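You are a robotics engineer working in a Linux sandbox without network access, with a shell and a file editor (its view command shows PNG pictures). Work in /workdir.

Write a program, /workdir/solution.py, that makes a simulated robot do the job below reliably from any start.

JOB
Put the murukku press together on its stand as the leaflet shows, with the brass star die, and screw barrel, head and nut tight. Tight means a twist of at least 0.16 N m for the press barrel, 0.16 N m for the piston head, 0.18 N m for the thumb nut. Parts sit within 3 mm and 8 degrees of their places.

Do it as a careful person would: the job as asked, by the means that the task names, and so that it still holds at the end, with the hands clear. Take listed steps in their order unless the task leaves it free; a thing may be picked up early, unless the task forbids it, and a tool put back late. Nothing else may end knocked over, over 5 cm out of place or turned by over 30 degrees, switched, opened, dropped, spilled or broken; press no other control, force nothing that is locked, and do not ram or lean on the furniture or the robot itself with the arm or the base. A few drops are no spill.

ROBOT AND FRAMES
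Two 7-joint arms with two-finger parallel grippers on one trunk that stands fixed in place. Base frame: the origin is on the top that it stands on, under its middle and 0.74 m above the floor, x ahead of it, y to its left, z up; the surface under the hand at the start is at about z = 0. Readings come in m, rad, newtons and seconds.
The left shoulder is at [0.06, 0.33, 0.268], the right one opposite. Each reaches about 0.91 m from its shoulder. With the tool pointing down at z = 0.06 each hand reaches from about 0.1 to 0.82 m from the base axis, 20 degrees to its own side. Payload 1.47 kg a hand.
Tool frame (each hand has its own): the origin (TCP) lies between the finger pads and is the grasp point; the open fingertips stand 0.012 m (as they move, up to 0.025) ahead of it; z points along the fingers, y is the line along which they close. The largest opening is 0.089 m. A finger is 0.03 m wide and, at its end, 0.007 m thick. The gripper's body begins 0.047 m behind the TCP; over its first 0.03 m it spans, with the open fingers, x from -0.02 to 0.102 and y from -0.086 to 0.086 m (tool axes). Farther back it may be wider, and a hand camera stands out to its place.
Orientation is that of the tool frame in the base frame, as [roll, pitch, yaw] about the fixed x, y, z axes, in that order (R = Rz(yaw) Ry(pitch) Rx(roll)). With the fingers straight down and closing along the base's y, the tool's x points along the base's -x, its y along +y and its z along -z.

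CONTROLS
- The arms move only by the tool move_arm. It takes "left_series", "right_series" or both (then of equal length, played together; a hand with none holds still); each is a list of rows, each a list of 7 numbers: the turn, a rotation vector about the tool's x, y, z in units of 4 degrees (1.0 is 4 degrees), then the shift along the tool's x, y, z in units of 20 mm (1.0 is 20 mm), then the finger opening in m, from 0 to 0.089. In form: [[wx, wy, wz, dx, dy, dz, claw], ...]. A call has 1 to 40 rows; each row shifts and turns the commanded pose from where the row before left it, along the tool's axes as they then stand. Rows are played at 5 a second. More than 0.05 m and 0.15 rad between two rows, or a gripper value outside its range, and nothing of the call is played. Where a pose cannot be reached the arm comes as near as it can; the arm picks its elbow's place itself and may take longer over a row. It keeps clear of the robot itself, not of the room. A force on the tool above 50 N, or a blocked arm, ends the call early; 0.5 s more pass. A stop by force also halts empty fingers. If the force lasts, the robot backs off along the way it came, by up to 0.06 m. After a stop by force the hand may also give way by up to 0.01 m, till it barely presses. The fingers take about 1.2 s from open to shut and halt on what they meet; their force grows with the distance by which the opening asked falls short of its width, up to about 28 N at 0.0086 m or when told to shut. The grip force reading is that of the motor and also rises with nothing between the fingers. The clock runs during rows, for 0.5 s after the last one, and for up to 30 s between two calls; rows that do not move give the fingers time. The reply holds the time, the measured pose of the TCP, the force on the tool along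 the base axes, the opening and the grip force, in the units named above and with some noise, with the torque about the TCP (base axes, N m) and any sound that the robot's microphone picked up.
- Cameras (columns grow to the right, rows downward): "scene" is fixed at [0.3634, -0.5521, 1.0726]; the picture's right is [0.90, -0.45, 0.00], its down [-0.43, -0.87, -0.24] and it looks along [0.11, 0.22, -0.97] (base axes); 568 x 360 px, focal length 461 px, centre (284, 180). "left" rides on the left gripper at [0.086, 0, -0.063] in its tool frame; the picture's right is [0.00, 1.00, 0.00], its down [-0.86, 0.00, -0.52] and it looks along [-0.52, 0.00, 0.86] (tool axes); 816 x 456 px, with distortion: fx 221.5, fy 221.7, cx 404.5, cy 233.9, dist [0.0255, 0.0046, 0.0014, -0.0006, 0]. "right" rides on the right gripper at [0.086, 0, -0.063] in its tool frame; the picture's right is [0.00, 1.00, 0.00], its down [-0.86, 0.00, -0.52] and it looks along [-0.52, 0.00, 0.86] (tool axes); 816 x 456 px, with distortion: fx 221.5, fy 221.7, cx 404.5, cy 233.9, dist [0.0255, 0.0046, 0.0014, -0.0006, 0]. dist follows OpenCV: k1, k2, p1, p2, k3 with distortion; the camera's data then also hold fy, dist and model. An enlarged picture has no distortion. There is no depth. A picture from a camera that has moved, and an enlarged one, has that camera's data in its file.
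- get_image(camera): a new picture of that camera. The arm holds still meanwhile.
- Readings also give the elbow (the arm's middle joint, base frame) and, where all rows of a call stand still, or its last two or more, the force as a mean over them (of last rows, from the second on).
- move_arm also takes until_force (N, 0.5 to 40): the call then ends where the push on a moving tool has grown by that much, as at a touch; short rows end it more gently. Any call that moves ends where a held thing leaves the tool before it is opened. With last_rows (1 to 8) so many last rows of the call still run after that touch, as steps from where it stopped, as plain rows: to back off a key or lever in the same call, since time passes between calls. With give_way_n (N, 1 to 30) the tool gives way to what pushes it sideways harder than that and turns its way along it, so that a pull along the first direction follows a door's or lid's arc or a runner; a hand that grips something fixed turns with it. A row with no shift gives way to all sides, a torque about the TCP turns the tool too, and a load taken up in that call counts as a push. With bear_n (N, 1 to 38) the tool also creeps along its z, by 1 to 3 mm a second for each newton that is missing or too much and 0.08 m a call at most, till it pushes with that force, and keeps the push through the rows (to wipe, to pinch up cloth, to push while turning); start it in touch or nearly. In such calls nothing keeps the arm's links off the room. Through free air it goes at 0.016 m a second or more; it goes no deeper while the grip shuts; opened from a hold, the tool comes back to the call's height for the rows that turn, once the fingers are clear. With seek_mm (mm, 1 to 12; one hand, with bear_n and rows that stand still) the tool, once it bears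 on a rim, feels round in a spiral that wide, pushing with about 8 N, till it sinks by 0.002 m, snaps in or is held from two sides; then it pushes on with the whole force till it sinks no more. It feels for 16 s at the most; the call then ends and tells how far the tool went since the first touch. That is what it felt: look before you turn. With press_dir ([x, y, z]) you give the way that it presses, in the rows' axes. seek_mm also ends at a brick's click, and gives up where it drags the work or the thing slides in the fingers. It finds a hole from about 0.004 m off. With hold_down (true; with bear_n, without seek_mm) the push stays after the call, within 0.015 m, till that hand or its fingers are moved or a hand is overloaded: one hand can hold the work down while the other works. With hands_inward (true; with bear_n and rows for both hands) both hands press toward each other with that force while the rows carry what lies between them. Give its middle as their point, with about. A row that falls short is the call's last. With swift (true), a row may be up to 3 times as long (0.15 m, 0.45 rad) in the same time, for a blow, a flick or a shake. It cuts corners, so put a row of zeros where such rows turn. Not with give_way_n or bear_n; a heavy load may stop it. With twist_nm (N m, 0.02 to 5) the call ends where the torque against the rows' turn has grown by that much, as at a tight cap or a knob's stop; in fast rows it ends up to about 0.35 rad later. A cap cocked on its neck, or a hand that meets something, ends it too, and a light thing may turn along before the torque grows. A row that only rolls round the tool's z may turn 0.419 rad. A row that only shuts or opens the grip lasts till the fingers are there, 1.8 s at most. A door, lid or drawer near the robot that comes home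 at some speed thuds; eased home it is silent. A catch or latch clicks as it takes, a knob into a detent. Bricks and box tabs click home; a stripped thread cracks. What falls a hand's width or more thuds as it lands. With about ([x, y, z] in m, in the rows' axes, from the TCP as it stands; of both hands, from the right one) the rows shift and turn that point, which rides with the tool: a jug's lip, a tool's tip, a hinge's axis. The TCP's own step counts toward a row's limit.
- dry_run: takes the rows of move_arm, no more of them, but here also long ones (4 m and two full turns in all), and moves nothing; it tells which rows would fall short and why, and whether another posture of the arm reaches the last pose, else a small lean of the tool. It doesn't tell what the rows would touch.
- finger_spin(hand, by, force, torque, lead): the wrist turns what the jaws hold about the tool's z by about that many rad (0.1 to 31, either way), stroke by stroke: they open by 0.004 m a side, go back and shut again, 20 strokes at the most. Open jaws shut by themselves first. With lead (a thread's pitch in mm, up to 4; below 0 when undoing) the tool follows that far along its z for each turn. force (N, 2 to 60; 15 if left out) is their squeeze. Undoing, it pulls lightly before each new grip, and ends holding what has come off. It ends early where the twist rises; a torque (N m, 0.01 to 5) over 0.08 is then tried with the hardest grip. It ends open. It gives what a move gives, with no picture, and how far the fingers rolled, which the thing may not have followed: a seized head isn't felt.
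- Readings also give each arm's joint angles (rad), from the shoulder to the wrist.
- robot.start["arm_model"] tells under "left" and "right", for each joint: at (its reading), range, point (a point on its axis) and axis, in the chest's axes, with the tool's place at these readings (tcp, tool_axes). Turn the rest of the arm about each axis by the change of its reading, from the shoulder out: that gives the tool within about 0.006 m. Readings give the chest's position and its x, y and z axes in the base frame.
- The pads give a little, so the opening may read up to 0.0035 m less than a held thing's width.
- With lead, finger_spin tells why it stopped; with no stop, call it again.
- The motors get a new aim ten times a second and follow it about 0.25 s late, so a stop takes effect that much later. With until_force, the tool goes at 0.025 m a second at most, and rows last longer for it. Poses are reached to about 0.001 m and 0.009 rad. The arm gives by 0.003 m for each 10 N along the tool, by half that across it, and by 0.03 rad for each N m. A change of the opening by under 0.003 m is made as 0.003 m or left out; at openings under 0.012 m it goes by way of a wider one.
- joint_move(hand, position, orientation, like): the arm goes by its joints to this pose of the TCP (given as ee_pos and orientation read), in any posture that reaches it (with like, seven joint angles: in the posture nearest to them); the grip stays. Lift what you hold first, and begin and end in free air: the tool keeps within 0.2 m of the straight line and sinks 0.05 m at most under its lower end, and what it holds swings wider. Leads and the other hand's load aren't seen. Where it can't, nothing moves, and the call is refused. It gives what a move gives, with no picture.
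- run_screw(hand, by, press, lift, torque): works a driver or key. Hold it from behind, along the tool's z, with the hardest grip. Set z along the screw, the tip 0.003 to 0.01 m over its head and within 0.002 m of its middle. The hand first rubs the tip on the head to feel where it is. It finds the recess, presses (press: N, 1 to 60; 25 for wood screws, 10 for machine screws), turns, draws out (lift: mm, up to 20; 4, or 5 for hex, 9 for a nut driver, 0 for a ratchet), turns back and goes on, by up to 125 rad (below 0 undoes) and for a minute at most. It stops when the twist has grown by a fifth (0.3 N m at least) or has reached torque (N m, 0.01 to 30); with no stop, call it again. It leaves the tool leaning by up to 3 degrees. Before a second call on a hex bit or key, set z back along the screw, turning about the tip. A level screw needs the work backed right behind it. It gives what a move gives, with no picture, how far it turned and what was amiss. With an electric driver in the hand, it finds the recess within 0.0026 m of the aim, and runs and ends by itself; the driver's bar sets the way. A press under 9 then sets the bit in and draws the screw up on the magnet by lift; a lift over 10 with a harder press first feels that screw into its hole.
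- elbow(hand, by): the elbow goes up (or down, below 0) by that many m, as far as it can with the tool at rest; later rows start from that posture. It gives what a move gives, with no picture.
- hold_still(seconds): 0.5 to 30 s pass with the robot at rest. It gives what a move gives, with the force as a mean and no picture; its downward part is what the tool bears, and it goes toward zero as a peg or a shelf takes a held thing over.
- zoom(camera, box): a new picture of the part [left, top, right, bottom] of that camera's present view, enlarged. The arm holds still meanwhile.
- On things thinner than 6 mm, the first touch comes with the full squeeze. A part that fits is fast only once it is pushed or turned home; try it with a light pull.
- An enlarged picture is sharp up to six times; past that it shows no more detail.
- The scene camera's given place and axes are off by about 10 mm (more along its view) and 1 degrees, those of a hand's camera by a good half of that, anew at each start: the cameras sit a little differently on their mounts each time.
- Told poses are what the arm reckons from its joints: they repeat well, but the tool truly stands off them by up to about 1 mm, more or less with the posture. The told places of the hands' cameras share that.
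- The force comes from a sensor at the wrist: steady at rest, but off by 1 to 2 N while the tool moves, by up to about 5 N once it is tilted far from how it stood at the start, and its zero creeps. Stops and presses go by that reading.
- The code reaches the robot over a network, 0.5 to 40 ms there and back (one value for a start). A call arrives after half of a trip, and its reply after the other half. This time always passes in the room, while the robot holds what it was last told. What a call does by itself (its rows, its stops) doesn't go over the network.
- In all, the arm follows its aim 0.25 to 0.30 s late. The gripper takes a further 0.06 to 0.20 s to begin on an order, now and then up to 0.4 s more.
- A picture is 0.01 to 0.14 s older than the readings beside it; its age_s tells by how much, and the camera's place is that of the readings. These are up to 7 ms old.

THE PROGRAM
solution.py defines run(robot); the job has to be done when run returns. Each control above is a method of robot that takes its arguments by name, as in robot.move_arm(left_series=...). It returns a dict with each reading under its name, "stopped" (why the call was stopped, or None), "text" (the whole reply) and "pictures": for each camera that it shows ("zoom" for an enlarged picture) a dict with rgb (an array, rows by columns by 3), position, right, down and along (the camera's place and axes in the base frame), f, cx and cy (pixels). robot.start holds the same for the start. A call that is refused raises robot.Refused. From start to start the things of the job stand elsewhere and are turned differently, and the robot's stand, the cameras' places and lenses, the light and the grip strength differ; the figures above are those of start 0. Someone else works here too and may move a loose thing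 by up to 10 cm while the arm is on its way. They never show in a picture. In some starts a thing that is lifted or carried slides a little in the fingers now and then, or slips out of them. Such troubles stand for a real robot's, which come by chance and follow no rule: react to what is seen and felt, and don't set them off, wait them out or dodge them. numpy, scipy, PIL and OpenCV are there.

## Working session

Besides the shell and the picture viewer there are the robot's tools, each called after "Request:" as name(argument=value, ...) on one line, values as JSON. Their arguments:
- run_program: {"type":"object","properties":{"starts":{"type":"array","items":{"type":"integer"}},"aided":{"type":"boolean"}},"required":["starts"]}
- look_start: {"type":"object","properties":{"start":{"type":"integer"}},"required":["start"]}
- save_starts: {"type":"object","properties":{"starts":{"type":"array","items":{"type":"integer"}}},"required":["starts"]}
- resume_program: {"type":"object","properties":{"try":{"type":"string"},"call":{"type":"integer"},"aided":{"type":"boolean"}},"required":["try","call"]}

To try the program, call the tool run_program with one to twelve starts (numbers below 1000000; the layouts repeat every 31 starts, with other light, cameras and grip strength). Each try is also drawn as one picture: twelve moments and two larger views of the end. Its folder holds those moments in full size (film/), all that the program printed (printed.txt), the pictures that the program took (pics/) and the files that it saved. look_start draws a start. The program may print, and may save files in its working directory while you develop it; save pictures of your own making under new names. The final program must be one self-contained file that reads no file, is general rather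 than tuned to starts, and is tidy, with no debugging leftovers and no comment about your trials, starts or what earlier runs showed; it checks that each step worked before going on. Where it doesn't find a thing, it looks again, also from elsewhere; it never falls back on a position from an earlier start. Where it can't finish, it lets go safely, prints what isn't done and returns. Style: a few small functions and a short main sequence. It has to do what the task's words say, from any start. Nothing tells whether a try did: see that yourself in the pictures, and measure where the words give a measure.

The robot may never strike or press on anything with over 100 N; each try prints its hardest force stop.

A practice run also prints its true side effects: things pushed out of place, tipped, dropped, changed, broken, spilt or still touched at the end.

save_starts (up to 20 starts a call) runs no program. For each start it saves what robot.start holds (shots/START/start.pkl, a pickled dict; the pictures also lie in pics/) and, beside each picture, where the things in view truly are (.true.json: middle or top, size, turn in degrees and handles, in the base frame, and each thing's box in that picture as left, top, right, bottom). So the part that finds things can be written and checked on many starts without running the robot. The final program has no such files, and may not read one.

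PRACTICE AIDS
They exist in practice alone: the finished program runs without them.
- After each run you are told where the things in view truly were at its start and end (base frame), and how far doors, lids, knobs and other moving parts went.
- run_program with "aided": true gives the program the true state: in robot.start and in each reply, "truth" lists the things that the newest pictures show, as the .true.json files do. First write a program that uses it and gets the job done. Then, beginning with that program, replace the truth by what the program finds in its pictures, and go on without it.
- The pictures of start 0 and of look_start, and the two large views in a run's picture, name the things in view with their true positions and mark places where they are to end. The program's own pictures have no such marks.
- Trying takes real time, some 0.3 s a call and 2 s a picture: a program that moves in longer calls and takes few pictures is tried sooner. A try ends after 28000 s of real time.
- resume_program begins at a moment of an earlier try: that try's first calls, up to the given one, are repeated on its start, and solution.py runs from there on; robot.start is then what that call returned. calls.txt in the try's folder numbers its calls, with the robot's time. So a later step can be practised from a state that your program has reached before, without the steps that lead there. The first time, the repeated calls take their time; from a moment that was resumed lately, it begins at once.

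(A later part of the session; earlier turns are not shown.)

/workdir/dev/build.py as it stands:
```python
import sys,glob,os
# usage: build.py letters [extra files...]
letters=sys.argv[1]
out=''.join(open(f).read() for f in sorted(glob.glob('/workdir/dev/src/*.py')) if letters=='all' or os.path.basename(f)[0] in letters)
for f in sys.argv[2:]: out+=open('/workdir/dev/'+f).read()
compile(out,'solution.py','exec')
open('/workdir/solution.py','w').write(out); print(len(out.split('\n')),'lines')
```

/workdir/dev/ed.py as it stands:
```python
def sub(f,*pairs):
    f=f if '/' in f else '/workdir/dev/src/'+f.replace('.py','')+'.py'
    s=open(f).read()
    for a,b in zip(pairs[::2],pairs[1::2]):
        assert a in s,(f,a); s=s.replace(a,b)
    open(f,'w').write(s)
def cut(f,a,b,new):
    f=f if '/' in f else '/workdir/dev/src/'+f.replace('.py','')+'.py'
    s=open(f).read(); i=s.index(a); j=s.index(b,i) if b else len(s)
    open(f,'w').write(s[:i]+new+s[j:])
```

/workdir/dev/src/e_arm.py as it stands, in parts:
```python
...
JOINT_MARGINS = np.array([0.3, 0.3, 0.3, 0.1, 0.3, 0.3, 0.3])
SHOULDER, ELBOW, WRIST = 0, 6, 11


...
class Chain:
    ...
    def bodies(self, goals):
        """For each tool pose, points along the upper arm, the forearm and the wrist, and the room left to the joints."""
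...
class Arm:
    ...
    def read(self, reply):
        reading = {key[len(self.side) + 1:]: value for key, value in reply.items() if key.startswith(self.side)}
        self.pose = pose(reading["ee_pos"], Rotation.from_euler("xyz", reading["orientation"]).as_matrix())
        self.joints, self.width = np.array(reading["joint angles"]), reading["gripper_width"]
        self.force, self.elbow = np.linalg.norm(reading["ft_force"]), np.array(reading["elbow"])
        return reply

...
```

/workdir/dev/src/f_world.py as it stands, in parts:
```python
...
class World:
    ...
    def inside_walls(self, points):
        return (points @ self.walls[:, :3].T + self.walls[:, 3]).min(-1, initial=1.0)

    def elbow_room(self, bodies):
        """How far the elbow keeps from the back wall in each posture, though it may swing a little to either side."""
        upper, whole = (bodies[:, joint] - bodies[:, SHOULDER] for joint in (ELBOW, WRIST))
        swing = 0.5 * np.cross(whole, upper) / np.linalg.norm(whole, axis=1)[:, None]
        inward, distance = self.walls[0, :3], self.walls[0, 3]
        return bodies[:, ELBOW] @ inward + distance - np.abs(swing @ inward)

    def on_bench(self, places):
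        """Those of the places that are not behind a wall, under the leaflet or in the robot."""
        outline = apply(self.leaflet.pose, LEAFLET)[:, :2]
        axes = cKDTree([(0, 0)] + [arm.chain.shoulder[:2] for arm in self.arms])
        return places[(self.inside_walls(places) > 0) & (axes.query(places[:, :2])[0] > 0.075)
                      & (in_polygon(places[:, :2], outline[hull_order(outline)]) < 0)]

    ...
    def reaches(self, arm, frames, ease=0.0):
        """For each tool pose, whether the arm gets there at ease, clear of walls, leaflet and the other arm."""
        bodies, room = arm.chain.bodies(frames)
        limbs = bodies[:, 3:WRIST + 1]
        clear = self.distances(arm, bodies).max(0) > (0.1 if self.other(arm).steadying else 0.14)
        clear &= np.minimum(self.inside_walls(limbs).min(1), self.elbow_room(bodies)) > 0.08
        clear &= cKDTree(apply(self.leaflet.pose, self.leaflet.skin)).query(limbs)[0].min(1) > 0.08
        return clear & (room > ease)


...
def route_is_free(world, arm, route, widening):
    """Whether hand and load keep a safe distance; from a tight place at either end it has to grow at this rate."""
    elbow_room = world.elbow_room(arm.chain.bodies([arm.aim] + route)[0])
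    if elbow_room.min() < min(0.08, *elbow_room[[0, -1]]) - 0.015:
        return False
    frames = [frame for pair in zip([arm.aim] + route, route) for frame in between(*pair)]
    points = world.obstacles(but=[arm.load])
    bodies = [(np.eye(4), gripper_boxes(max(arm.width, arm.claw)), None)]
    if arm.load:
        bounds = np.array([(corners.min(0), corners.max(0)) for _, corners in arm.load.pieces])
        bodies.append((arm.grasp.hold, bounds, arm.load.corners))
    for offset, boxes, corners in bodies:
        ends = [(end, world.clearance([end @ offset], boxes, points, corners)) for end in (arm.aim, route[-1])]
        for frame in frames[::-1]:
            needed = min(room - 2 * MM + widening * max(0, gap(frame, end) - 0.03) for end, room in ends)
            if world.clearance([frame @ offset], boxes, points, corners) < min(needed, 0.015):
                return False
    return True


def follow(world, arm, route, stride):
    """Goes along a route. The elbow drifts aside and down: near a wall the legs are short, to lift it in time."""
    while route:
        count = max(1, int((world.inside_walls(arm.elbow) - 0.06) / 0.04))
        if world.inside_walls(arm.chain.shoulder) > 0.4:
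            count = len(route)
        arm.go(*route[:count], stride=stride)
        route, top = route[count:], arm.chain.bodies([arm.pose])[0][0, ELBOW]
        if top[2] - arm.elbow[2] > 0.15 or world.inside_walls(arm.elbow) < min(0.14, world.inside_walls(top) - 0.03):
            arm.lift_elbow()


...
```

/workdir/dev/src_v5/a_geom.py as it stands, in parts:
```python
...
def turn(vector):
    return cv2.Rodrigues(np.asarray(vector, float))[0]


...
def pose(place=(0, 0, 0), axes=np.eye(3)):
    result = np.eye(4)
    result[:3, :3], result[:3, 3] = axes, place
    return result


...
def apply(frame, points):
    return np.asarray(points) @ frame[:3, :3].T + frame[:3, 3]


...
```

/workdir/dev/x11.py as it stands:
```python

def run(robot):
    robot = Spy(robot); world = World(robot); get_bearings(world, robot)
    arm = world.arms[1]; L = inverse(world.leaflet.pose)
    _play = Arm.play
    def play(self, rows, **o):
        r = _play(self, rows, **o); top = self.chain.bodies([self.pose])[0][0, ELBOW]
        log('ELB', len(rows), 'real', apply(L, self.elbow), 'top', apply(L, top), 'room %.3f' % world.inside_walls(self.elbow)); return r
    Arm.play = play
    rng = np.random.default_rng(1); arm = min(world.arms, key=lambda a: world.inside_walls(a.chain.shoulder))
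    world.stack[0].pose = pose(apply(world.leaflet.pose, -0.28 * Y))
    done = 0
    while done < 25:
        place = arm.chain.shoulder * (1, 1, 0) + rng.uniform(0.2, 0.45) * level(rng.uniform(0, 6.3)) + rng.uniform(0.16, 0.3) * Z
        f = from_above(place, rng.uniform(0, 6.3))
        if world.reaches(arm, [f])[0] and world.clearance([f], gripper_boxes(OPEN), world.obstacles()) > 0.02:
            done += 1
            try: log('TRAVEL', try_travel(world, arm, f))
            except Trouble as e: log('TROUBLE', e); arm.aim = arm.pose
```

Request:
run_program(starts=[65,82,70,55], aided=true)

```text
start 65: the program ran to its end; ended at 285 s after 259 calls; force stops 0; side effects: none; picture: runs/042_start65/film.png
truly, at the start (base frame, m): press stand middle [0.329, 0.222, 0.011], turned -137.0 degrees; die ring middle [0.457, 0.6, 0.016], turned -116.0 degrees; star die middle [0.315, 0.47, 0.022], turned -90.0 degrees; crank middle [0.32, -0.065, 0.035], turned 167.0 degrees; washer middle [0.245, -0.113, 0.023], turned -105.0 degrees; press barrel middle [0.39, 0.484, 0.037], turned 56.0 degrees; piston head middle [0.346, -0.183, 0.038], turned -122.0 degrees; thumb nut middle [0.317, -0.274, 0.007], turned -52.0 degrees; murukku press leaflet middle [0.58, 0.221, 0.133], turned -90.0 degrees; die board middle [0.365, 0.47, 0.011], turned -90.0 degrees; ribbon die middle [0.315, 0.39, 0.022], turned -90.0 degrees; sev die middle [0.315, 0.55, 0.022], turned -90.0 degrees; crank board middle [0.314, -0.07, 0.011], turned -105.0 degrees
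truly, at the end (base frame, m): press stand middle [0.329, 0.222, 0.011], turned -137.0 degrees; die ring middle [0.457, 0.6, 0.016], turned -116.0 degrees; star die middle [0.315, 0.47, 0.022], turned -90.0 degrees; crank middle [0.32, -0.065, 0.035], turned 167.0 degrees; washer middle [0.245, -0.113, 0.023], turned -105.0 degrees; press barrel middle [0.39, 0.484, 0.037], turned 56.0 degrees; piston head middle [0.346, -0.183, 0.038], turned -122.0 degrees; thumb nut middle [0.317, -0.274, 0.007], turned -52.0 degrees; crank board middle [0.314, -0.07, 0.011], turned -105.0 degrees; ribbon die middle [0.315, 0.39, 0.022], turned -90.0 degrees

start 82: the program ran to its end; ended at 149 s after 123 calls; force stops 0; side effects: none; picture: runs/042_start82/film.png
truly, at the start (base frame, m): press stand middle [0.314, 0.121, 0.011], turned 150.0 degrees; die ring middle [0.515, 0.338, 0.02], turned 141.0 degrees; star die middle [0.519, 0.425, 0.022], turned -163.0 degrees; crank middle [0.13, -0.085, 0.035], turned -144.0 degrees; washer middle [0.081, -0.067, 0.023], turned -135.0 degrees; press barrel middle [0.629, 0.342, 0.037], turned -21.0 degrees; piston head middle [0.264, -0.068, 0.04], turned -153.0 degrees; thumb nut middle [0.126, -0.183, 0.019], turned -105.0 degrees; murukku press leaflet middle [0.534, -0.01, 0.133], turned -135.0 degrees; ribbon die middle [0.443, 0.401, 0.022], turned -163.0 degrees; die board middle [0.534, 0.377, 0.011], turned -163.0 degrees; sev die middle [0.596, 0.449, 0.022], turned -163.0 degrees; crank board middle [0.162, -0.064, 0.011], turned -135.0 degrees
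truly, at the end (base frame, m): press stand middle [0.314, 0.121, 0.011], turned 150.0 degrees; die ring middle [0.515, 0.338, 0.02], turned 141.0 degrees; star die middle [0.519, 0.425, 0.022], turned -163.0 degrees; crank middle [0.13, -0.085, 0.035], turned -144.0 degrees; washer middle [0.081, -0.067, 0.023], turned -135.0 degrees; press barrel middle [0.629, 0.342, 0.037], turned -21.0 degrees; piston head middle [0.264, -0.068, 0.04], turned -153.0 degrees; thumb nut middle [0.126, -0.183, 0.019], turned -105.0 degrees; murukku press leaflet middle [0.534, -0.01, 0.133], turned -135.0 degrees; crank board middle [0.162, -0.064, 0.011], turned -135.0 degrees

start 70: the program ran to its end; ended at 139 s after 81 calls; force stops 0; side effects: none; picture: runs/042_start70/film.png
truly, at the start (base frame, m): press stand middle [0.431, -0.338, 0.011], turned -15.0 degrees; die ring middle [0.201, 0.046, 0.02], turned 147.0 degrees; star die middle [0.19, -0.11, 0.022], turned -52.0 degrees; crank middle [0.834, -0.521, 0.031], turned -36.0 degrees; washer middle [0.705, -0.559, 0.023], turned -40.0 degrees; press barrel middle [0.379, -0.144, 0.034], turned -60.0 degrees; piston head middle [0.653, -0.407, 0.04], turned 29.0 degrees; thumb nut middle [0.644, -0.486, 0.019], turned 131.0 degrees; murukku press leaflet middle [0.597, -0.044, 0.133], turned -42.0 degrees; ribbon die middle [0.239, -0.173, 0.022], turned -52.0 degrees; die board middle [0.229, -0.079, 0.011], turned -52.0 degrees; sev die middle [0.14, -0.047, 0.022], turned -52.0 degrees; crank board middle [0.694, -0.479, 0.011], turned -40.0 degrees
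truly, at the end (base frame, m): press stand middle [0.431, -0.338, 0.011], turned -15.0 degrees; die ring middle [0.201, 0.046, 0.02], turned 147.0 degrees; star die middle [0.19, -0.11, 0.022], turned -52.0 degrees; crank middle [0.834, -0.521, 0.031], turned -36.0 degrees; washer middle [0.705, -0.559, 0.023], turned -40.0 degrees; press barrel middle [0.379, -0.144, 0.034], turned -60.0 degrees; piston head middle [0.653, -0.407, 0.04], turned 29.0 degrees; thumb nut middle [0.644, -0.486, 0.019], turned 131.0 degrees; die board middle [0.229, -0.079, 0.011], turned -52.0 degrees; ribbon die middle [0.239, -0.173, 0.022], turned -52.0 degrees; sev die middle [0.14, -0.047, 0.022], turned -52.0 degrees; murukku press leaflet middle [0.597, -0.044, 0.133], turned -42.0 degrees

start 55: the program ran to its end; ended at 228 s after 206 calls; force stops 0; side effects: pressed on wally- with the arm or base; picture: runs/042_start55/film.png
truly, at the start (base frame, m): press stand middle [0.401, 0.203, 0.011], turned 13.0 degrees; die ring middle [0.45, 0.405, 0.018], turned -159.0 degrees; star die middle [0.365, 0.536, 0.022], turned -88.0 degrees; crank middle [0.337, -0.202, 0.031], turned -100.0 degrees; washer middle [0.322, -0.13, 0.023], turned -96.0 degrees; press barrel middle [0.512, 0.59, 0.037], turned 159.0 degrees; piston head middle [0.405, -0.203, 0.03], turned -87.0 degrees; thumb nut middle [0.376, -0.123, 0.019], turned -117.0 degrees; ribbon die middle [0.367, 0.456, 0.022], turned -88.0 degrees; die board middle [0.415, 0.537, 0.011], turned -88.0 degrees; sev die middle [0.363, 0.616, 0.022], turned -88.0 degrees; murukku press leaflet middle [0.634, 0.274, 0.133], turned -91.0 degrees; crank board middle [0.383, -0.076, 0.011],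 turned -96.0 degrees
truly, at the end (base frame, m): press stand middle [0.401, 0.203, 0.011], turned 13.0 degrees; die ring middle [0.45, 0.405, 0.018], turned -159.0 degrees; star die middle [0.365, 0.536, 0.022], turned -88.0 degrees; crank middle [0.337, -0.202, 0.031], turned -100.0 degrees; washer middle [0.322, -0.13, 0.023], turned -96.0 degrees; press barrel middle [0.512, 0.59, 0.037], turned 159.0 degrees; piston head middle [0.405, -0.203, 0.03], turned -87.0 degrees; thumb nut middle [0.376, -0.123, 0.019], turned -117.0 degrees; crank board middle [0.383, -0.076, 0.011], turned -96.0 degrees
```

```bash
cd /workdir; for r in runs/042_*; do echo $r $(grep -c 'TRAVEL True' $r/log.txt) $(grep -c 'TRAVEL False' $r/log.txt) elbows $(grep -c ' elbow ' $r/log.txt) minroom $(grep -o 'room .*' $r/log.txt | sort -k2 -n | head -4 | cut -c6-); grep -e TROUBLE -e leant $r/log.txt | cut -c1-320; done; n=$(grep -n 'leant' runs/042_start55/log.txt | head -1 | cut -d: -f1); sed -n "$((n-16)),$((n+10))p" runs/042_start55/log.txt | sed 's/ f=.* q=/ q=/' | cut -c1-250
```

```text
runs/042_start55 16 2 elbows 21 minroom -0.058 -0.052 -0.052 -0.051
  #40 move_a r {'n': 5} t=52 p=[ 0.016  -0.1835  0.4392] tilt=0.3 yaw=-124 f=[0. 0. 0.] tq=[-0.01 -0.01  0.  ] w=0.0889 g=0 q=[ 1.8 -0.9  0.   2.1  0.   2.   0.9] the right upper arm leant on something, up to 43 N | hardest press of base, trunk or arm so far: 35 N | stops so far: 1 | stopped in row 4 (right hand): the 
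TROUBLE the right arm was stopped: stopped in row 4 (right hand): the arm was blocked (upper arm on something outside); the commanded pose is now the measured one
  #42 move_a r {'n': 1} t=52 p=[ 0.0161 -0.1834  0.4392] tilt=0.3 yaw=-124 f=[-0.2  0.3 -0.1] tq=[-0.06 -0.03  0.  ] w=0.0889 g=0 q=[ 1.8 -0.9  0.   2.1  0.   2.   0.9] the right upper arm leant on something, up to 14 N | hardest press of base, trunk or arm so far: 35 N | stops so far: 1
  #43 move_a r {'n': 2} t=53 p=[ 0.0648 -0.1358  0.3993] tilt=0.6 yaw=-138 f=[-0.1  0.1 -0.1] tq=[-0.02 -0.02  0.01] w=0.0889 g=0 q=[ 1.7 -0.9 -0.1  2.2 -0.1  1.8  0.9] the right upper arm leant on something, up to 13 N | hardest press of base, trunk or arm so far: 35 N | stops so far: 1
  #75 elbow r {'by': 0.3} t=85 p=[-0.13   -0.2085  0.4404] tilt=0.1 yaw=-150 f=[-0.4  0.2  0. ] tq=[-0.05 -0.07  0.  ] w=0.0889 g=0 q=[ 1.4 -1.   0.5  2.   0.4  2.   1.3] right hand out of reach, approached as far as the arm can: row 1 | the right upper arm leant on something, up to 69 N | hardest press of base, trunk 
  #76 move_a r {'n': 1} t=86 p=[-0.1289 -0.2079  0.4399] tilt=0.2 yaw=-150 f=[-0.3  0.2  0.1] tq=[-0.03 -0.06  0.  ] w=0.0889 g=0 q=[ 1.4 -1.   0.5  2.   0.4  2.   1.3] the right upper arm leant on something, up to 35 N | hardest press of base, trunk or arm so far: 35 N | stops so far: 2
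  #77 move_a r {'n': 1} t=88 p=[-0.1301 -0.1964  0.44  ] tilt=0.4 yaw=-150 f=[-0.2  0.  -0.1] tq=[-0.01 -0.04  0.01] w=0.0889 g=0 q=[ 1.3 -1.   0.5  2.   0.4  2.   1.3] the right upper arm leant on something, up to 60 N | hardest press of base, trunk or arm so far: 60 N | stops so far: 3 | stopped in row 1 (right hand)
TROUBLE the right arm was stopped: stopped in row 1 (right hand): the arm was blocked (upper arm on something outside); the commanded pose is now the measured one
  #98 move_a r {'n': 3} t=116 p=[ 0.0526 -0.2103  0.4408] tilt=0.6 yaw=-1 f=[ 0.1  0.  -0.1] tq=[-0.01  0.01  0.  ] w=0.0889 g=0 q=[ 2.2 -1.1 -0.1  2.1 -0.1  2.1 -1.1] the right upper arm leant on something, up to 74 N | hardest press of base, trunk or arm so far: 73 N | stops so far: 4 | stopped in row 3 (right hand):
TROUBLE the right arm was stopped: stopped in row 3 (right hand): the arm was blocked (upper arm on something outside); the commanded pose is now the measured one
  #101 move_a r {'n': 5} t=118 p=[ 0.0589 -0.2034  0.4331] tilt=0.6 yaw=-11 f=[ 0.   0.  -0.3] tq=[-0.01 -0.01 -0.01] w=0.0889 g=0 q=[ 2.1 -1.1 -0.1  2.2 -0.1  2.  -1. ] the right upper arm leant on something, up to 31 N | hardest press of base, trunk or arm so far: 73 N | stops so far: 5 | stopped in row 3 (right hand
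TROUBLE the right arm was stopped: stopped in row 3 (right hand): the arm was blocked (upper arm on something outside); the commanded pose is now the measured one
  #103 move_a r {'n': 1} t=119 p=[ 0.0589 -0.2033  0.433 ] tilt=0.6 yaw=-11 f=[-0.1  0.  -0.2] tq=[ 0.   -0.02 -0.01] w=0.0889 g=0 q=[ 2.1 -1.1 -0.1  2.2 -0.1  2.  -1. ] the right upper arm leant on something, up to 15 N | hardest press of base, trunk or arm so far: 73 N | stops so far: 5
  #104 move_a r {'n': 3} t=121 p=[ 0.055  -0.203   0.4309] tilt=0.8 yaw=-11 f=[ 0.1  0.2 -0.1] tq=[-0.05  0.01  0.01] w=0.0889 g=0 q=[ 2.2 -1.1 -0.2  2.2 -0.1  2.  -0.9] the right upper arm leant on something, up to 47 N | hardest press of base, trunk or arm so far: 73 N | stops so far: 6 | stopped in row 2 (right hand
TROUBLE the right arm was stopped: stopped in row 2 (right hand): the arm was blocked (upper arm on something outside); the commanded pose is now the measured one
  #107 move_a r {'n': 3} t=123 p=[ 0.0405 -0.2032  0.422 ] tilt=0.2 yaw=-18 f=[ 0.1  0.  -0.3] tq=[0. 0. 0.] w=0.0889 g=0 q=[ 2.1 -1.1 -0.1  2.2 -0.1  2.  -0.8] the right upper arm leant on something, up to 32 N | hardest press of base, trunk or arm so far: 73 N | stops so far: 7 | stopped in row 3 (right hand): the ar
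TROUBLE the right arm was stopped: stopped in row 3 (right hand): the arm was blocked (upper arm on something outside); the commanded pose is now the measured one
  #109 move_a r {'n': 1} t=124 p=[ 0.0406 -0.2031  0.4219] tilt=0.2 yaw=-18 f=[ 0.1 -0.1 -0.3] tq=[0.01 0.   0.  ] w=0.0889 g=0 q=[ 2.1 -1.1 -0.1  2.2 -0.1  2.  -0.8] the right upper arm leant on something, up to 12 N | hardest press of base, trunk or arm so far: 73 N | stops so far: 7
  #110 move_a r {'n': 2} t=126 p=[ 0.0559 -0.1405  0.381 ] tilt=0.2 yaw=-17 f=[ 0.2 -0.1  0. ] tq=[0.   0.02 0.  ] w=0.0889 g=0 q=[ 2.1 -1.  -0.2  2.3 -0.2  1.8 -0.9] the right upper arm leant on something, up to 8 N | hardest press of base, trunk or arm so far: 73 N | stops so far: 7
  #206 move_a r {'n': 3} t=228 p=[ 0.1258 -0.1406  0.2081] tilt=0.7 yaw=-119 f=[ 0.  -0.1 -0.7] tq=[ 0.   -0.01  0.01] w=0.0889 g=0 q=[ 0.8 -1.1  0.3  2.8  0.3  1.4 -0.1] the right forearm leant on something, up to 65 N | hardest press of base, trunk or arm so far: 73 N | stops so far: 8 | stopped in row 3 (right hand)
TROUBLE the right arm was stopped: stopped in row 3 (right hand): the arm was blocked (forearm on something outside); the commanded pose is now the measured one
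runs/042_start65 23 2 elbows 33 minroom -0.084 -0.076 -0.068 -0.046
runs/042_start70 14 11 elbows 0 minroom 0.085 0.086 0.095 0.111
runs/042_start82 19 6 elbows 2 minroom 0.080 0.080 0.081 0.083
  #31 move_a r {'n': 1} t=40 p=[-0.2489 -0.1702  0.4402] tilt=0.4 yaw=9 q=[ 2.2 -0.4  0.3  1.8  0.1  1.7 -0.8] 
ELB 1 real [ 0.666  -0.5527  0.5581] top [ 0.6299 -0.5302  0.5602] room 0.088
  #32 move_a r {'n': 5} t=42 p=[-0.1866 -0.1726  0.4403] tilt=0.1 yaw=-22 q=[ 2.1 -0.6  0.3  1.9  0.1  1.8 -0.4] 
ELB 5 real [ 0.7101 -0.5316  0.5419] top [ 0.6606 -0.4916  0.5463] room 0.044
  #33 elbow r {'by': 0.3} t=43 p=[-0.1871 -0.1726  0.4403] tilt=0.1 yaw=-22 q=[ 2.1 -0.6  0.3  1.9  0.1  1.8 -0.4] right hand out of reach, approached as far as the arm can: row 1
  #34 move_a r {'n': 1} t=44 p=[-0.1871 -0.1735  0.4401] tilt=0.7 yaw=-22 q=[ 2.1 -0.6  0.3  1.9  0.1  1.8 -0.4] 
ELB 1 real [ 0.7091 -0.5334  0.5429] top [ 0.6584 -0.4939  0.5475] room 0.045
  #35 move_a r {'n': 5} t=45 p=[-0.1244 -0.1769  0.4402] tilt=0.4 yaw=-53 q=[ 2.  -0.7  0.2  2.   0.2  1.8 -0. ] 
ELB 5 real [ 0.7541 -0.5294  0.5201] top [ 0.6973 -0.4666  0.5266] room 0.000
  #36 elbow r {'by': 0.3} t=46 p=[-0.1248 -0.1768  0.4402] tilt=0.3 yaw=-53 q=[ 2.2 -0.7  0.1  2.   0.1  1.8  0.1] right hand out of reach, approached as far as the arm can: row 1
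  #37 move_a r {'n': 1} t=47 p=[-0.1248 -0.177   0.4403] tilt=0.4 yaw=-53 q=[ 2.2 -0.7  0.1  2.   0.1  1.8  0.1] 
ELB 1 real [ 0.7237 -0.4915  0.526 ] top [ 0.697  -0.4667  0.5268] room 0.031
  #38 move_a r {'n': 5} t=49 p=[-0.063  -0.1803  0.4403] tilt=0.0 yaw=-84 q=[ 2.1 -0.8  0.1  2.1  0.1  1.9  0.5] 
ELB 5 real [ 0.7658 -0.4954  0.5029] top [ 0.7439 -0.4649  0.5039] room -0.012
  #39 move_a r {'n': 5} t=50 p=[-0.0008 -0.1834  0.4403] tilt=0.4 yaw=-115 q=[ 1.9 -0.9  0.   2.1  0.   2.   0.8] 
ELB 5 real [ 0.8009 -0.5251  0.484 ] top [ 0.7914 -0.4996  0.4848] room -0.047
  #40 move_a r {'n': 5} t=52 p=[ 0.016  -0.1835  0.4392] tilt=0.3 yaw=-124 q=[ 1.8 -0.9  0.   2.1  0.   2.   0.9] the right upper arm leant on something, up to 43 N | hardest press of base, trunk or arm so far: 35 N | stops so far: 1 | stopped in row
ELB 5 real [ 0.806  -0.5342  0.4819] top [ 0.8021 -0.5192  0.4817] room -0.052
TROUBLE the right arm was stopped: stopped in row 4 (right hand): the arm was blocked (upper arm on something outside); the commanded pose is now the measured one
  #42 move_a r {'n': 1} t=52 p=[ 0.0161 -0.1834  0.4392] tilt=0.3 yaw=-124 q=[ 1.8 -0.9  0.   2.1  0.   2.   0.9] the right upper arm leant on something, up to 14 N | hardest press of base, trunk or arm so far: 35 N | stops so far: 1
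ELB 1 real [ 0.806  -0.5342  0.4819] top [ 0.8021 -0.5194  0.4817] room -0.052
  #43 move_a r {'n': 2} t=53 p=[ 0.0648 -0.1358  0.3993] tilt=0.6 yaw=-138 q=[ 1.7 -0.9 -0.1  2.2 -0.1  1.8  0.9] the right upper arm leant on something, up to 13 N | hardest press of base, trunk or arm so far: 35 N | stops so far: 1
ELB 2 real [ 0.7981 -0.5502  0.4921] top [ 0.7989 -0.5846  0.4932] room -0.044
  #44 move_a r {'n': 2} t=54 p=[ 0.1353 -0.1123  0.3587] tilt=0.5 yaw=-152 q=[ 1.6 -0.9 -0.2  2.3 -0.1  1.7  1. ] hardest press of base, trunk or arm so far: 35 N | stops so far: 1
ELB 2 real [ 0.791  -0.5651  0.499 ] top [ 0.7746 -0.6394  0.505 ] room -0.037
  #45 move_a r {'n': 2} t=56 p=[ 0.2133 -0.1218  0.3184] tilt=0.3 yaw=-166 q=[ 1.5 -0.8 -0.3  2.4 -0.3  1.5  1. ] hardest press of base, trunk or arm so far: 35 N | stops so far: 1
ELB 2 real [ 0.7871 -0.5812  0.5031] top [ 0.7371 -0.6774  0.5164] room -0.033
```

```bash
cd /workdir; n=$(grep -n '#206 ' runs/042_start55/log.txt | head -1 | cut -d: -f1); sed -n "$((n-8)),$((n+1))p" runs/042_start55/log.txt | sed 's/ f=.* q=/ q=/' | cut -c1-150;  python - <<'E'
import sys; sys.path.insert(0,'dev')
from ed import *
cut('f_world','    def elbow_room(self, bodies):','    def on_bench(self, places):','''    def wall_room(self, bodies):
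        """How far the limbs keep from the walls in each posture; the elbow may swing toward the back wall."""
        upper, whole = (bodies[:, joint] - bodies[:, SHOULDER] for joint in (ELBOW, WRIST))
        swing = 0.5 * np.cross(whole, upper) / np.linalg.norm(whole, axis=1)[:, None]
        inward, distance = self.walls[0, :3], self.walls[0, 3]
        return np.minimum(self.inside_walls(bodies[:, LIMBS]).min(1),
                          bodies[:, ELBOW] @ inward + distance - np.abs(swing @ inward))

''')
sub('e_arm','SHOULDER, ELBOW, WRIST = 0, 6, 11\n','SHOULDER, ELBOW, WRIST, LIMBS = 0, 6, 11, slice(3, 12)\n')
sub('f_world','''        limbs = bodies[:, 3:WRIST + 1]
''','')
sub('f_world','''        clear &= np.minimum(self.inside_walls(limbs).min(1), self.elbow_room(bodies)) > 0.08
        clear &= cKDTree(apply(self.leaflet.pose, self.leaflet.skin)).query(limbs)[0].min(1) > 0.08
        return clear & (room > ease)
''','''        clear &= cKDTree(apply(self.leaflet.pose, self.leaflet.skin)).query(bodies[:, LIMBS])[0].min(1) > 0.08
        return clear & (self.wall_room(bodies) > 0.08) & (room > ease)
''')
sub('f_world','''    elbow_room = world.elbow_room(arm.chain.bodies([arm.aim] + route)[0])
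    if elbow_room.min() < min(0.08, *elbow_room[[0, -1]]) - 0.015:
        return False
''','''    wall_room = world.wall_room(arm.chain.bodies([arm.aim] + route)[0])
    if wall_room.min() < min(0.07, wall_room[0], wall_room[-1]) - 0.015:
        return False
''')
sub('f_world','world.inside_walls(top) - 0.03)','world.inside_walls(top) - 0.05)')
E
cd dev; (printf '%s\n' 1 3 11 17 18 20 24 0 6 7 8 19 21 26 27 28 29 30 | xargs -P 2 -n 1 env OMP_NUM_THREADS=1 OPENBLAS_NUM_THREADS=1 python t14.py > /tmp/m2.txt 2>&1); sort -n /tmp/m2.txt | sed 's/ t=.*dry/ dry/' | cut -c1-260
```

```text
  #202 move_a r {'n': 5} t=222 p=[ 0.2866 -0.1321  0.2113] tilt=0.5 yaw=-174 q=[ 0.4 -0.6  0.2  2.6  0.2  1.1  0.5] hardest press of base, trunk or ar
ELB 5 real [ 0.6467 -0.6988  0.538 ] top [ 0.6825 -0.6697  0.5412] room 0.108
  #203 move_a r {'n': 3} t=224 p=[ 0.2278 -0.1358  0.2089] tilt=0.9 yaw=-154 q=[ 0.6 -0.8  0.2  2.7  0.2  1.2  0.2] hardest press of base, trunk or ar
ELB 3 real [ 0.6949 -0.7316  0.5079] top [ 0.733  -0.6911  0.5128] room 0.059
  #204 move_a r {'n': 3} t=225 p=[ 0.1682 -0.1401  0.207 ] tilt=0.6 yaw=-134 q=[ 0.8 -1.   0.2  2.8  0.2  1.3  0.1] hardest press of base, trunk or ar
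ELB 3 real [ 0.749  -0.7412  0.4729] top [ 0.7874 -0.6839  0.4788] room 0.005
  #205 move_a r {'n': 1} t=226 p=[ 0.1691 -0.1386  0.2081] tilt=0.6 yaw=-134 q=[ 0.8 -1.   0.2  2.8  0.2  1.3  0.1] hardest press of base, trunk or ar
ELB 1 real [ 0.747  -0.7404  0.475 ] top [ 0.7855 -0.6834  0.4807] room 0.007
  #206 move_a r {'n': 3} t=228 p=[ 0.1258 -0.1406  0.2081] tilt=0.7 yaw=-119 q=[ 0.8 -1.1  0.3  2.8  0.3  1.4 -0.1] the right forearm leant on somethi
ELB 3 real [ 0.7722 -0.7542  0.4429] top [ 0.8215 -0.6538  0.458 ] room -0.018
0 baR*(40) riR(0) stR(0) baR(0) s5.2 s5.2 heR*(23) heR(0) s5.2 s5.2 crR*(0) crR(0) waR(0) nuR*(20) nuR(0) s5.2 s4.5 help(65d) dry 0/88 cpu 69
1 baL*(38) riL(0) stL(0) baL(0) s5.2 s5.2 heL*(34) heL(0) s5.2 s5.2 crL(0) waL(0) nuL*(17) nuL(0) s5.2 s2.9 help(65d) dry 0/84 cpu 43
3 baL*(30) riL*(11) riL(0) stL(0) baL(0) s5.2 s5.2 heR*(34) heL(0) s5.2 s5.2 crL(0) waL(0) nuR(0) s5.2 s2.4 help(65d) dry 0/95 cpu 48
6 baR*(40) riR(0) stR(0) baR(0) s5.2 s5.2 heR*(44) heR(0) s5.2 s5.2 crR*(18) crR(0) waR(0) nuR(0) s5.2 s3.7 help(65d) dry 0/85 cpu 55
7 baR*(40) riR(0) stR(0) baR(0) s5.2 s5.2 heR*(44) heR(0) s5.2 s5.2 crR(0) waR(0) nuR*(20) nuR(0) s5.2 s4.5 help(65d) dry 2/87 cpu 57
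8 baL*(31) riR(0) stR(0) baR(0) s5.2 s5.2 heR*(24) heR(0) s5.2 s5.2 crR*(32) crR(0) waR(0) nuR(0) s5.2 s3.7 help(65d) dry 0/92 cpu 63
11 baL*(30) heL*(23) riL*(5) riL(0) stL(0) baL(0) s5.2 s5.2 heL(0) s5.2 s5.2 crL(0) waL(10) nuL*(10) nuL(0) s5.2 s4.2 help(50d) dry 0/88 cpu 51
17 baL*(40) riL(0) stL(0) baL(0) s5.2 s5.2 heR*(34) heL(0) s5.2 s5.2 crR(0) waL(0) nuL(0) s5.2 s2.9 help(65d) dry 0/92 cpu 38
18 baL*(40) riL(0) stL(0) baL(0) s5.2 s5.2 heL*(24) heL(0) s5.2 s5.2 crL(0) waL(0) nuR(0) s5.2 s2.4 help(65d) dry 0/88 cpu 53
19 baR*(40) riR(0) stR(0) baR(0) s5.2 s5.2 heR*(43) heR(0) s5.2 s5.2 crR(0) waR(0) nuR(0) s5.2 s3.4 help(50d) dry 0/80 cpu 49
20 baL*(40) riL(0) stL(0) baL(0) s5.2 s5.2 heR*(34) heL(0) s5.2 s5.2 crL(0) waL(15) nuL(0) s5.2 s4.5 help(65d) dry 21/109 cpu 71
21 baR*(40) riR(0) stR(0) baR(0) s5.2 s5.2 heR*(44) heR(0) s5.2 s5.2 crR(0) waR(0) nuR(0) s5.2 s3.7 help(65d) dry 0/81 cpu 56
24 baL*(30) riL*(1) riL(0) stL(0) baL(0) s5.2 s5.2 heL*(43) heL(0) s5.2 s5.2 crR*(2) crL(0) waL(0) nuL(0) s5.2 s2.9 help(65d) dry 0/95 cpu 66
26 baR*(40) riR(0) stR(0) baR(0) s5.2 s5.2 heR*(14) heR(0) s5.2 s5.2 crR(0) waR(0) nuR*(39) nuR(0) s5.2 s5.2 help(80d) dry 0/85 cpu 65
27 baR*(40) riR(0) stR(0) baR(0) s5.2 s5.2 heR*(44) heR(0) s5.2 s5.2 crR(0) waR(0) nuR*(10) nuR(0) s5.2 s3.7 help(65d) dry 0/85 cpu 68
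28 baR*(30) riR(0) stR(0) baR(0) s5.2 s5.2 heR*(34) heR(0) s5.2 s5.2 crR*(0) crR(0) waR(0) nuR(0) s5.2 s3.4 help(65d) dry 0/86 cpu 60
29 baR*(30) riR*(14) riR(0) stR(0) baR(0) s5.2 s5.2 heR*(44) heR(0) s5.2 s5.2 crR(0) waR(0) nuR*(20) nuR(0) s5.2 s3.4 help(65d) dry 0/90 cpu 73
30 baR*(40) riR(0) stR(0) baR(0) s5.2 s5.2 heR*(44) heR(0) s5.2 s5.2 crR(0) waR(0) nuR*(10) nuR(0) s5.2 s3.7 help(65d) dry 0/85 cpu 51
```

```bash
cd /workdir; python - <<'E'
s=open('dev/x11.py').read()
s=s.replace("np.random.default_rng(1)","np.random.default_rng(int(abs(world.leaflet.pose[0, 3]) * 1e5))").replace("done < 25","done < 45")
s=s.replace("rng.uniform(0.2, 0.45)","rng.uniform(0.2, 0.55)").replace("        if world.reaches(arm, [f])[0]","        if rng.uniform() < 0.4: f = f @ pose(axes=turn(rng.uniform(-1, 1) * Y))\n        if apply(L, place)[1] > -0.6 and world.reaches(arm, [f])[0]")
open('dev/x11.py','w').write(s)
E
python dev/build.py all spy.py x11.py
```

```text
2171 lines
```

Request:
run_program(starts=[55,65,48,63,82,50,57,66], aided=true)

```text
start 55: the program ran to its end; ended at 359 s after 295 calls; force stops 0; side effects: none; picture: runs/043_start55/film.png
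truly, at the start (base frame, m): press stand middle [0.401, 0.203, 0.011], turned 13.0 degrees; die ring middle [0.45, 0.405, 0.018], turned -159.0 degrees; star die middle [0.365, 0.536, 0.022], turned -88.0 degrees; crank middle [0.337, -0.202, 0.031], turned -100.0 degrees; washer middle [0.322, -0.13, 0.023], turned -96.0 degrees; press barrel middle [0.512, 0.59, 0.037], turned 159.0 degrees; piston head middle [0.405, -0.203, 0.03], turned -87.0 degrees; thumb nut middle [0.376, -0.123, 0.019], turned -117.0 degrees; ribbon die middle [0.367, 0.456, 0.022], turned -88.0 degrees; die board middle [0.415, 0.537, 0.011], turned -88.0 degrees; sev die middle [0.363, 0.616, 0.022], turned -88.0 degrees; murukku press leaflet middle [0.634, 0.274, 0.133], turned -91.0 degrees; crank board middle [0.383, -0.076, 0.011], turned -96.0 degrees
truly, at the end (base frame, m): press stand middle [0.401, 0.203, 0.011], turned 13.0 degrees; die ring middle [0.45, 0.405, 0.018], turned -159.0 degrees; star die middle [0.365, 0.536, 0.022], turned -88.0 degrees; crank middle [0.337, -0.202, 0.031], turned -100.0 degrees; washer middle [0.322, -0.13, 0.023], turned -96.0 degrees; press barrel middle [0.512, 0.59, 0.037], turned 159.0 degrees; piston head middle [0.405, -0.203, 0.03], turned -87.0 degrees; thumb nut middle [0.376, -0.123, 0.019], turned -117.0 degrees; crank board middle [0.383, -0.076, 0.011], turned -96.0 degrees

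start 65: the program ran to its end; ended at 305 s after 222 calls; force stops 0; side effects: none; picture: runs/043_start65/film.png
truly, at the start (base frame, m): press stand middle [0.329, 0.222, 0.011], turned -137.0 degrees; die ring middle [0.457, 0.6, 0.016], turned -116.0 degrees; star die middle [0.315, 0.47, 0.022], turned -90.0 degrees; crank middle [0.32, -0.065, 0.035], turned 167.0 degrees; washer middle [0.245, -0.113, 0.023], turned -105.0 degrees; press barrel middle [0.39, 0.484, 0.037], turned 56.0 degrees; piston head middle [0.346, -0.183, 0.038], turned -122.0 degrees; thumb nut middle [0.317, -0.274, 0.007], turned -52.0 degrees; murukku press leaflet middle [0.58, 0.221, 0.133], turned -90.0 degrees; die board middle [0.365, 0.47, 0.011], turned -90.0 degrees; ribbon die middle [0.315, 0.39, 0.022], turned -90.0 degrees; sev die middle [0.315, 0.55, 0.022], turned -90.0 degrees; crank board middle [0.314, -0.07, 0.011], turned -105.0 degrees
truly, at the end (base frame, m): press stand middle [0.329, 0.222, 0.011], turned -137.0 degrees; die ring middle [0.457, 0.6, 0.016], turned -116.0 degrees; star die middle [0.315, 0.47, 0.022], turned -90.0 degrees; crank middle [0.32, -0.065, 0.035], turned 167.0 degrees; washer middle [0.245, -0.113, 0.023], turned -105.0 degrees; press barrel middle [0.39, 0.484, 0.037], turned 56.0 degrees; piston head middle [0.346, -0.183, 0.038], turned -122.0 degrees; thumb nut middle [0.317, -0.274, 0.007], turned -52.0 degrees; murukku press leaflet middle [0.58, 0.221, 0.133], turned -90.0 degrees; crank board middle [0.314, -0.07, 0.011], turned -105.0 degrees; ribbon die middle [0.315, 0.39, 0.022], turned -90.0 degrees; die board middle [0.365, 0.47, 0.011], turned -90.0 degrees

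start 48: the program ran to its end; ended at 341 s after 268 calls; force stops 0; side effects: none; picture: runs/043_start48/film.png
truly, at the start (base frame, m): press stand middle [0.325, 0.23, 0.011], turned 52.0 degrees; die ring middle [0.346, 0.382, 0.02], turned -88.0 degrees; star die middle [0.253, 0.475, 0.022], turned -88.0 degrees; crank middle [0.358, -0.289, 0.023], turned 146.0 degrees; washer middle [0.297, -0.209, 0.023], turned -91.0 degrees; press barrel middle [0.35, 0.559, 0.037], turned -96.0 degrees; piston head middle [0.276, -0.091, 0.038], turned 168.0 degrees; thumb nut middle [0.373, -0.154, 0.019], turned 40.0 degrees; die board middle [0.303, 0.477, 0.011], turned -88.0 degrees; murukku press leaflet middle [0.59, 0.181, 0.133], turned -93.0 degrees; crank board middle [0.354, -0.151, 0.011], turned -91.0 degrees; sev die middle [0.25, 0.555, 0.022], turned -88.0 degrees
truly, at the end (base frame, m): press stand middle [0.325, 0.23, 0.011], turned 52.0 degrees; die ring middle [0.346, 0.382, 0.02], turned -88.0 degrees; star die middle [0.253, 0.475, 0.022], turned -88.0 degrees; crank middle [0.358, -0.289, 0.023], turned 146.0 degrees; washer middle [0.297, -0.209, 0.023], turned -91.0 degrees; press barrel middle [0.35, 0.559, 0.037], turned -96.0 degrees; piston head middle [0.276, -0.091, 0.038], turned 168.0 degrees; thumb nut middle [0.373, -0.154, 0.019], turned 40.0 degrees; crank board middle [0.354, -0.151, 0.011], turned -91.0 degrees; murukku press leaflet middle [0.59, 0.181, 0.133], turned -93.0 degrees

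start 63: the program ran to its end; ended at 285 s after 237 calls; force stops 0; side effects: none; picture: runs/043_start63/film.png
truly, at the start (base frame, m): press stand middle [0.342, 0.235, 0.011], turned 3.0 degrees; die ring middle [0.612, 0.236, 0.02], turned -133.0 degrees; star die middle [0.583, 0.345, 0.022], turned -133.0 degrees; crank middle [0.177, 0.003, 0.035], turned -127.0 degrees; washer middle [0.127, -0.087, 0.023], turned -137.0 degrees; press barrel middle [0.721, 0.255, 0.034], turned -73.0 degrees; piston head middle [0.208, -0.097, 0.04], turned 42.0 degrees; thumb nut middle [0.119, -0.163, 0.013], turned -55.0 degrees; murukku press leaflet middle [0.569, -0.046, 0.133], turned -135.0 degrees; ribbon die middle [0.528, 0.286, 0.022], turned -133.0 degrees; sev die middle [0.637, 0.404, 0.022], turned -133.0 degrees; die board middle [0.619, 0.311, 0.011], turned -133.0 degrees; crank board middle [0.209, -0.086, 0.011], turned -137.0 degrees
truly, at the end (base frame, m): press stand middle [0.342, 0.235, 0.011], turned 3.0 degrees; die ring middle [0.612, 0.236, 0.02], turned -133.0 degrees; star die middle [0.583, 0.345, 0.022], turned -133.0 degrees; crank middle [0.177, 0.003, 0.035], turned -127.0 degrees; washer middle [0.127, -0.087, 0.023], turned -137.0 degrees; press barrel middle [0.721, 0.255, 0.034], turned -73.0 degrees; piston head middle [0.208, -0.097, 0.04], turned 42.0 degrees; thumb nut middle [0.119, -0.163, 0.013], turned -55.0 degrees; crank board middle [0.209, -0.086, 0.011], turned -137.0 degrees; murukku press leaflet middle [0.569, -0.046, 0.133], turned -135.0 degrees

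start 82: the program ran to its end; ended at 282 s after 212 calls; force stops 0; side effects: none; picture: runs/043_start82/film.png
truly, at the start (base frame, m): press stand middle [0.314, 0.121, 0.011], turned 150.0 degrees; die ring middle [0.515, 0.338, 0.02], turned 141.0 degrees; star die middle [0.519, 0.425, 0.022], turned -163.0 degrees; crank middle [0.13, -0.085, 0.035], turned -144.0 degrees; washer middle [0.081, -0.067, 0.023], turned -135.0 degrees; press barrel middle [0.629, 0.342, 0.037], turned -21.0 degrees; piston head middle [0.264, -0.068, 0.04], turned -153.0 degrees; thumb nut middle [0.126, -0.183, 0.019], turned -105.0 degrees; murukku press leaflet middle [0.534, -0.01, 0.133], turned -135.0 degrees; ribbon die middle [0.443, 0.401, 0.022], turned -163.0 degrees; die board middle [0.534, 0.377, 0.011], turned -163.0 degrees; sev die middle [0.596, 0.449, 0.022], turned -163.0 degrees; crank board middle [0.162, -0.064, 0.011], turned -135.0 degrees
truly, at the end (base frame, m): press stand middle [0.314, 0.121, 0.011], turned 150.0 degrees; die ring middle [0.515, 0.338, 0.02], turned 141.0 degrees; star die middle [0.519, 0.425, 0.022], turned -163.0 degrees; crank middle [0.13, -0.085, 0.035], turned -144.0 degrees; washer middle [0.081, -0.067, 0.023], turned -135.0 degrees; press barrel middle [0.629, 0.342, 0.037], turned -21.0 degrees; piston head middle [0.264, -0.068, 0.04], turned -153.0 degrees; thumb nut middle [0.126, -0.183, 0.019], turned -105.0 degrees; murukku press leaflet middle [0.534, -0.01, 0.133], turned -135.0 degrees; crank board middle [0.162, -0.064, 0.011], turned -135.0 degrees; ribbon die middle [0.443, 0.401, 0.022], turned -163.0 degrees; die board middle [0.534, 0.377, 0.011], turned -163.0 degrees

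start 50: the program ran to its end; ended at 302 s after 228 calls; force stops 0; side effects: none; picture: runs/043_start50/film.png
truly, at the start (base frame, m): press stand middle [0.484, -0.339, 0.011], turned -157.0 degrees; die ring middle [0.357, -0.128, 0.02], turned -10.0 degrees; star die middle [0.219, -0.142, 0.022], turned -29.0 degrees; crank middle [0.565, -0.473, 0.035], turned -1.0 degrees; washer middle [0.704, -0.543, 0.023], turned -44.0 degrees; press barrel middle [0.251, -0.019, 0.037], turned -67.0 degrees; piston head middle [0.836, -0.492, 0.03], turned -50.0 degrees; thumb nut middle [0.713, -0.464, 0.019], turned -63.0 degrees; murukku press leaflet middle [0.667, -0.104, 0.133], turned -46.0 degrees; ribbon die middle [0.289, -0.181, 0.022], turned -29.0 degrees; die board middle [0.243, -0.099, 0.011], turned -29.0 degrees; crank board middle [0.699, -0.462, 0.011], turned -44.0 degrees; sev die middle [0.149, -0.103, 0.022], turned -29.0 degrees
truly, at the end (base frame, m): press stand middle [0.484, -0.339, 0.011], turned -157.0 degrees; die ring middle [0.357, -0.128, 0.02], turned -10.0 degrees; star die middle [0.219, -0.142, 0.022], turned -29.0 degrees; crank middle [0.565, -0.473, 0.035], turned -1.0 degrees; washer middle [0.704, -0.543, 0.023], turned -44.0 degrees; press barrel middle [0.251, -0.019, 0.037], turned -67.0 degrees; piston head middle [0.836, -0.492, 0.03], turned -50.0 degrees; thumb nut middle [0.713, -0.464, 0.019], turned -63.0 degrees; ribbon die middle [0.289, -0.181, 0.022], turned -29.0 degrees; die board middle [0.243, -0.099, 0.011], turned -29.0 degrees; sev die middle [0.149, -0.103, 0.022], turned -29.0 degrees; murukku press leaflet middle [0.667, -0.104, 0.133], turned -46.0 degrees

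start 57: the program ran to its end; ended at 184 s after 122 calls; force stops 0; side effects: none; picture: runs/043_start57/film.png
truly, at the start (base frame, m): press stand middle [0.41, -0.198, 0.011], turned -134.0 degrees; die ring middle [0.372, -0.072, 0.02], turned 65.0 degrees; star die middle [0.222, -0.051, 0.022], turned -55.0 degrees; crank middle [0.755, -0.47, 0.035], turned -20.0 degrees; washer middle [0.665, -0.507, 0.023], turned -53.0 degrees; press barrel middle [0.34, 0.017, 0.037], turned -157.0 degrees; piston head middle [0.668, -0.389, 0.04], turned 102.0 degrees; thumb nut middle [0.616, -0.322, 0.013], turned -151.0 degrees; murukku press leaflet middle [0.653, -0.065, 0.133], turned -44.0 degrees; ribbon die middle [0.267, -0.116, 0.022], turned -55.0 degrees; die board middle [0.263, -0.022, 0.011], turned -55.0 degrees; crank board middle [0.674, -0.426, 0.011], turned -53.0 degrees; sev die middle [0.176, 0.015, 0.022], turned -55.0 degrees
truly, at the end (base frame, m): press stand middle [0.41, -0.198, 0.011], turned -134.0 degrees; die ring middle [0.372, -0.072, 0.02], turned 65.0 degrees; star die middle [0.222, -0.051, 0.022], turned -55.0 degrees; crank middle [0.755, -0.47, 0.035], turned -20.0 degrees; washer middle [0.665, -0.507, 0.023], turned -53.0 degrees; press barrel middle [0.34, 0.017, 0.037], turned -157.0 degrees; piston head middle [0.668, -0.389, 0.04], turned 102.0 degrees; thumb nut middle [0.616, -0.322, 0.013], turned -151.0 degrees

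start 66: the program ran to its end; ended at 366 s after 215 calls; force stops 0; side effects: none; picture: runs/043_start66/film.png
truly, at the start (base frame, m): press stand middle [0.188, 0.013, 0.011], turned 161.0 degrees; die ring middle [0.304, 0.222, 0.02], turned 103.0 degrees; star die middle [0.217, 0.343, 0.022], turned -94.0 degrees; crank middle [0.245, -0.198, 0.035], turned 75.0 degrees; washer middle [0.239, -0.34, 0.023], turned -91.0 degrees; press barrel middle [0.297, 0.42, 0.037], turned -82.0 degrees; piston head middle [0.317, -0.304, 0.04], turned 148.0 degrees; thumb nut middle [0.309, -0.402, 0.01], turned -40.0 degrees; murukku press leaflet middle [0.542, 0.029, 0.133], turned -93.0 degrees; crank board middle [0.295, -0.281, 0.011], turned -91.0 degrees; ribbon die middle [0.212, 0.263, 0.022], turned -94.0 degrees; die board middle [0.267, 0.339, 0.011], turned -94.0 degrees
truly, at the end (base frame, m): press stand middle [0.188, 0.013, 0.011], turned 161.0 degrees; die ring middle [0.304, 0.222, 0.02], turned 103.0 degrees; star die middle [0.217, 0.343, 0.022], turned -94.0 degrees; crank middle [0.245, -0.198, 0.035], turned 75.0 degrees; washer middle [0.239, -0.34, 0.023], turned -91.0 degrees; press barrel middle [0.297, 0.42, 0.037], turned -82.0 degrees; piston head middle [0.317, -0.304, 0.04], turned 148.0 degrees; thumb nut middle [0.309, -0.402, 0.01], turned -40.0 degrees; crank board middle [0.295, -0.281, 0.011], turned -91.0 degrees
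```

```bash
cd /workdir; for r in runs/043_*; do echo $r $(grep -c 'TRAVEL True' $r/log.txt) $(grep -c 'TRAVEL False' $r/log.txt) elbows $(grep -c ' elbow ' $r/log.txt) minroom $(grep -o 'room .*' $r/log.txt | sort -k2 -n | head -4 | cut -c6-) $(grep TRAVEL $r/log.txt | cut -c8 | tr -d '\n'); grep -e TROUBLE -e leant $r/log.txt | cut -c1-220; done
```

```text
runs/043_start48 44 1 elbows 3 minroom 0.040 0.044 0.059 0.065 TTTTTTTTTTTTTFTTTTTTTTTTTTTTTTTTTTTTTTTTTTTTT
runs/043_start50 38 7 elbows 7 minroom 0.087 0.087 0.098 0.098 TTTTFFFTTTTTTTTTTTTTTTTFFTFTTTTTTTTTTTTTTFTTT
runs/043_start55 45 0 elbows 14 minroom 0.033 0.049 0.053 0.054 TTTTTTTTTTTTTTTTTTTTTTTTTTTTTTTTTTTTTTTTTTTTT
runs/043_start57 25 20 elbows 1 minroom 0.114 0.115 0.115 0.115 TFTTTFTTTTTTTTTTTFTTTTFTFFFTFFTFFTFFTFFTFFFFF
runs/043_start63 37 8 elbows 4 minroom 0.029 0.033 0.034 0.040 TTFTTTFTTTTFTTTFTTTTTTTTTFFTTTTFTFTTTTTTTTTTT
runs/043_start65 44 1 elbows 2 minroom 0.112 0.114 0.114 0.114 TTTTTTTTTFTTTTTTTTTTTTTTTTTTTTTTTTTTTTTTTTTTT
runs/043_start66 43 2 elbows 10 minroom 0.047 0.050 0.051 0.114 TTTTTTTTTTTTTTTTTTTTTTTTTTTFTTTTTTTTTTTFTTTTT
runs/043_start82 39 6 elbows 0 minroom 0.083 0.085 0.092 0.093 TTTTTFFTTTTTTTTTFFTTFTTTTTTTTTTTTTTTTTTTTFTTT
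```

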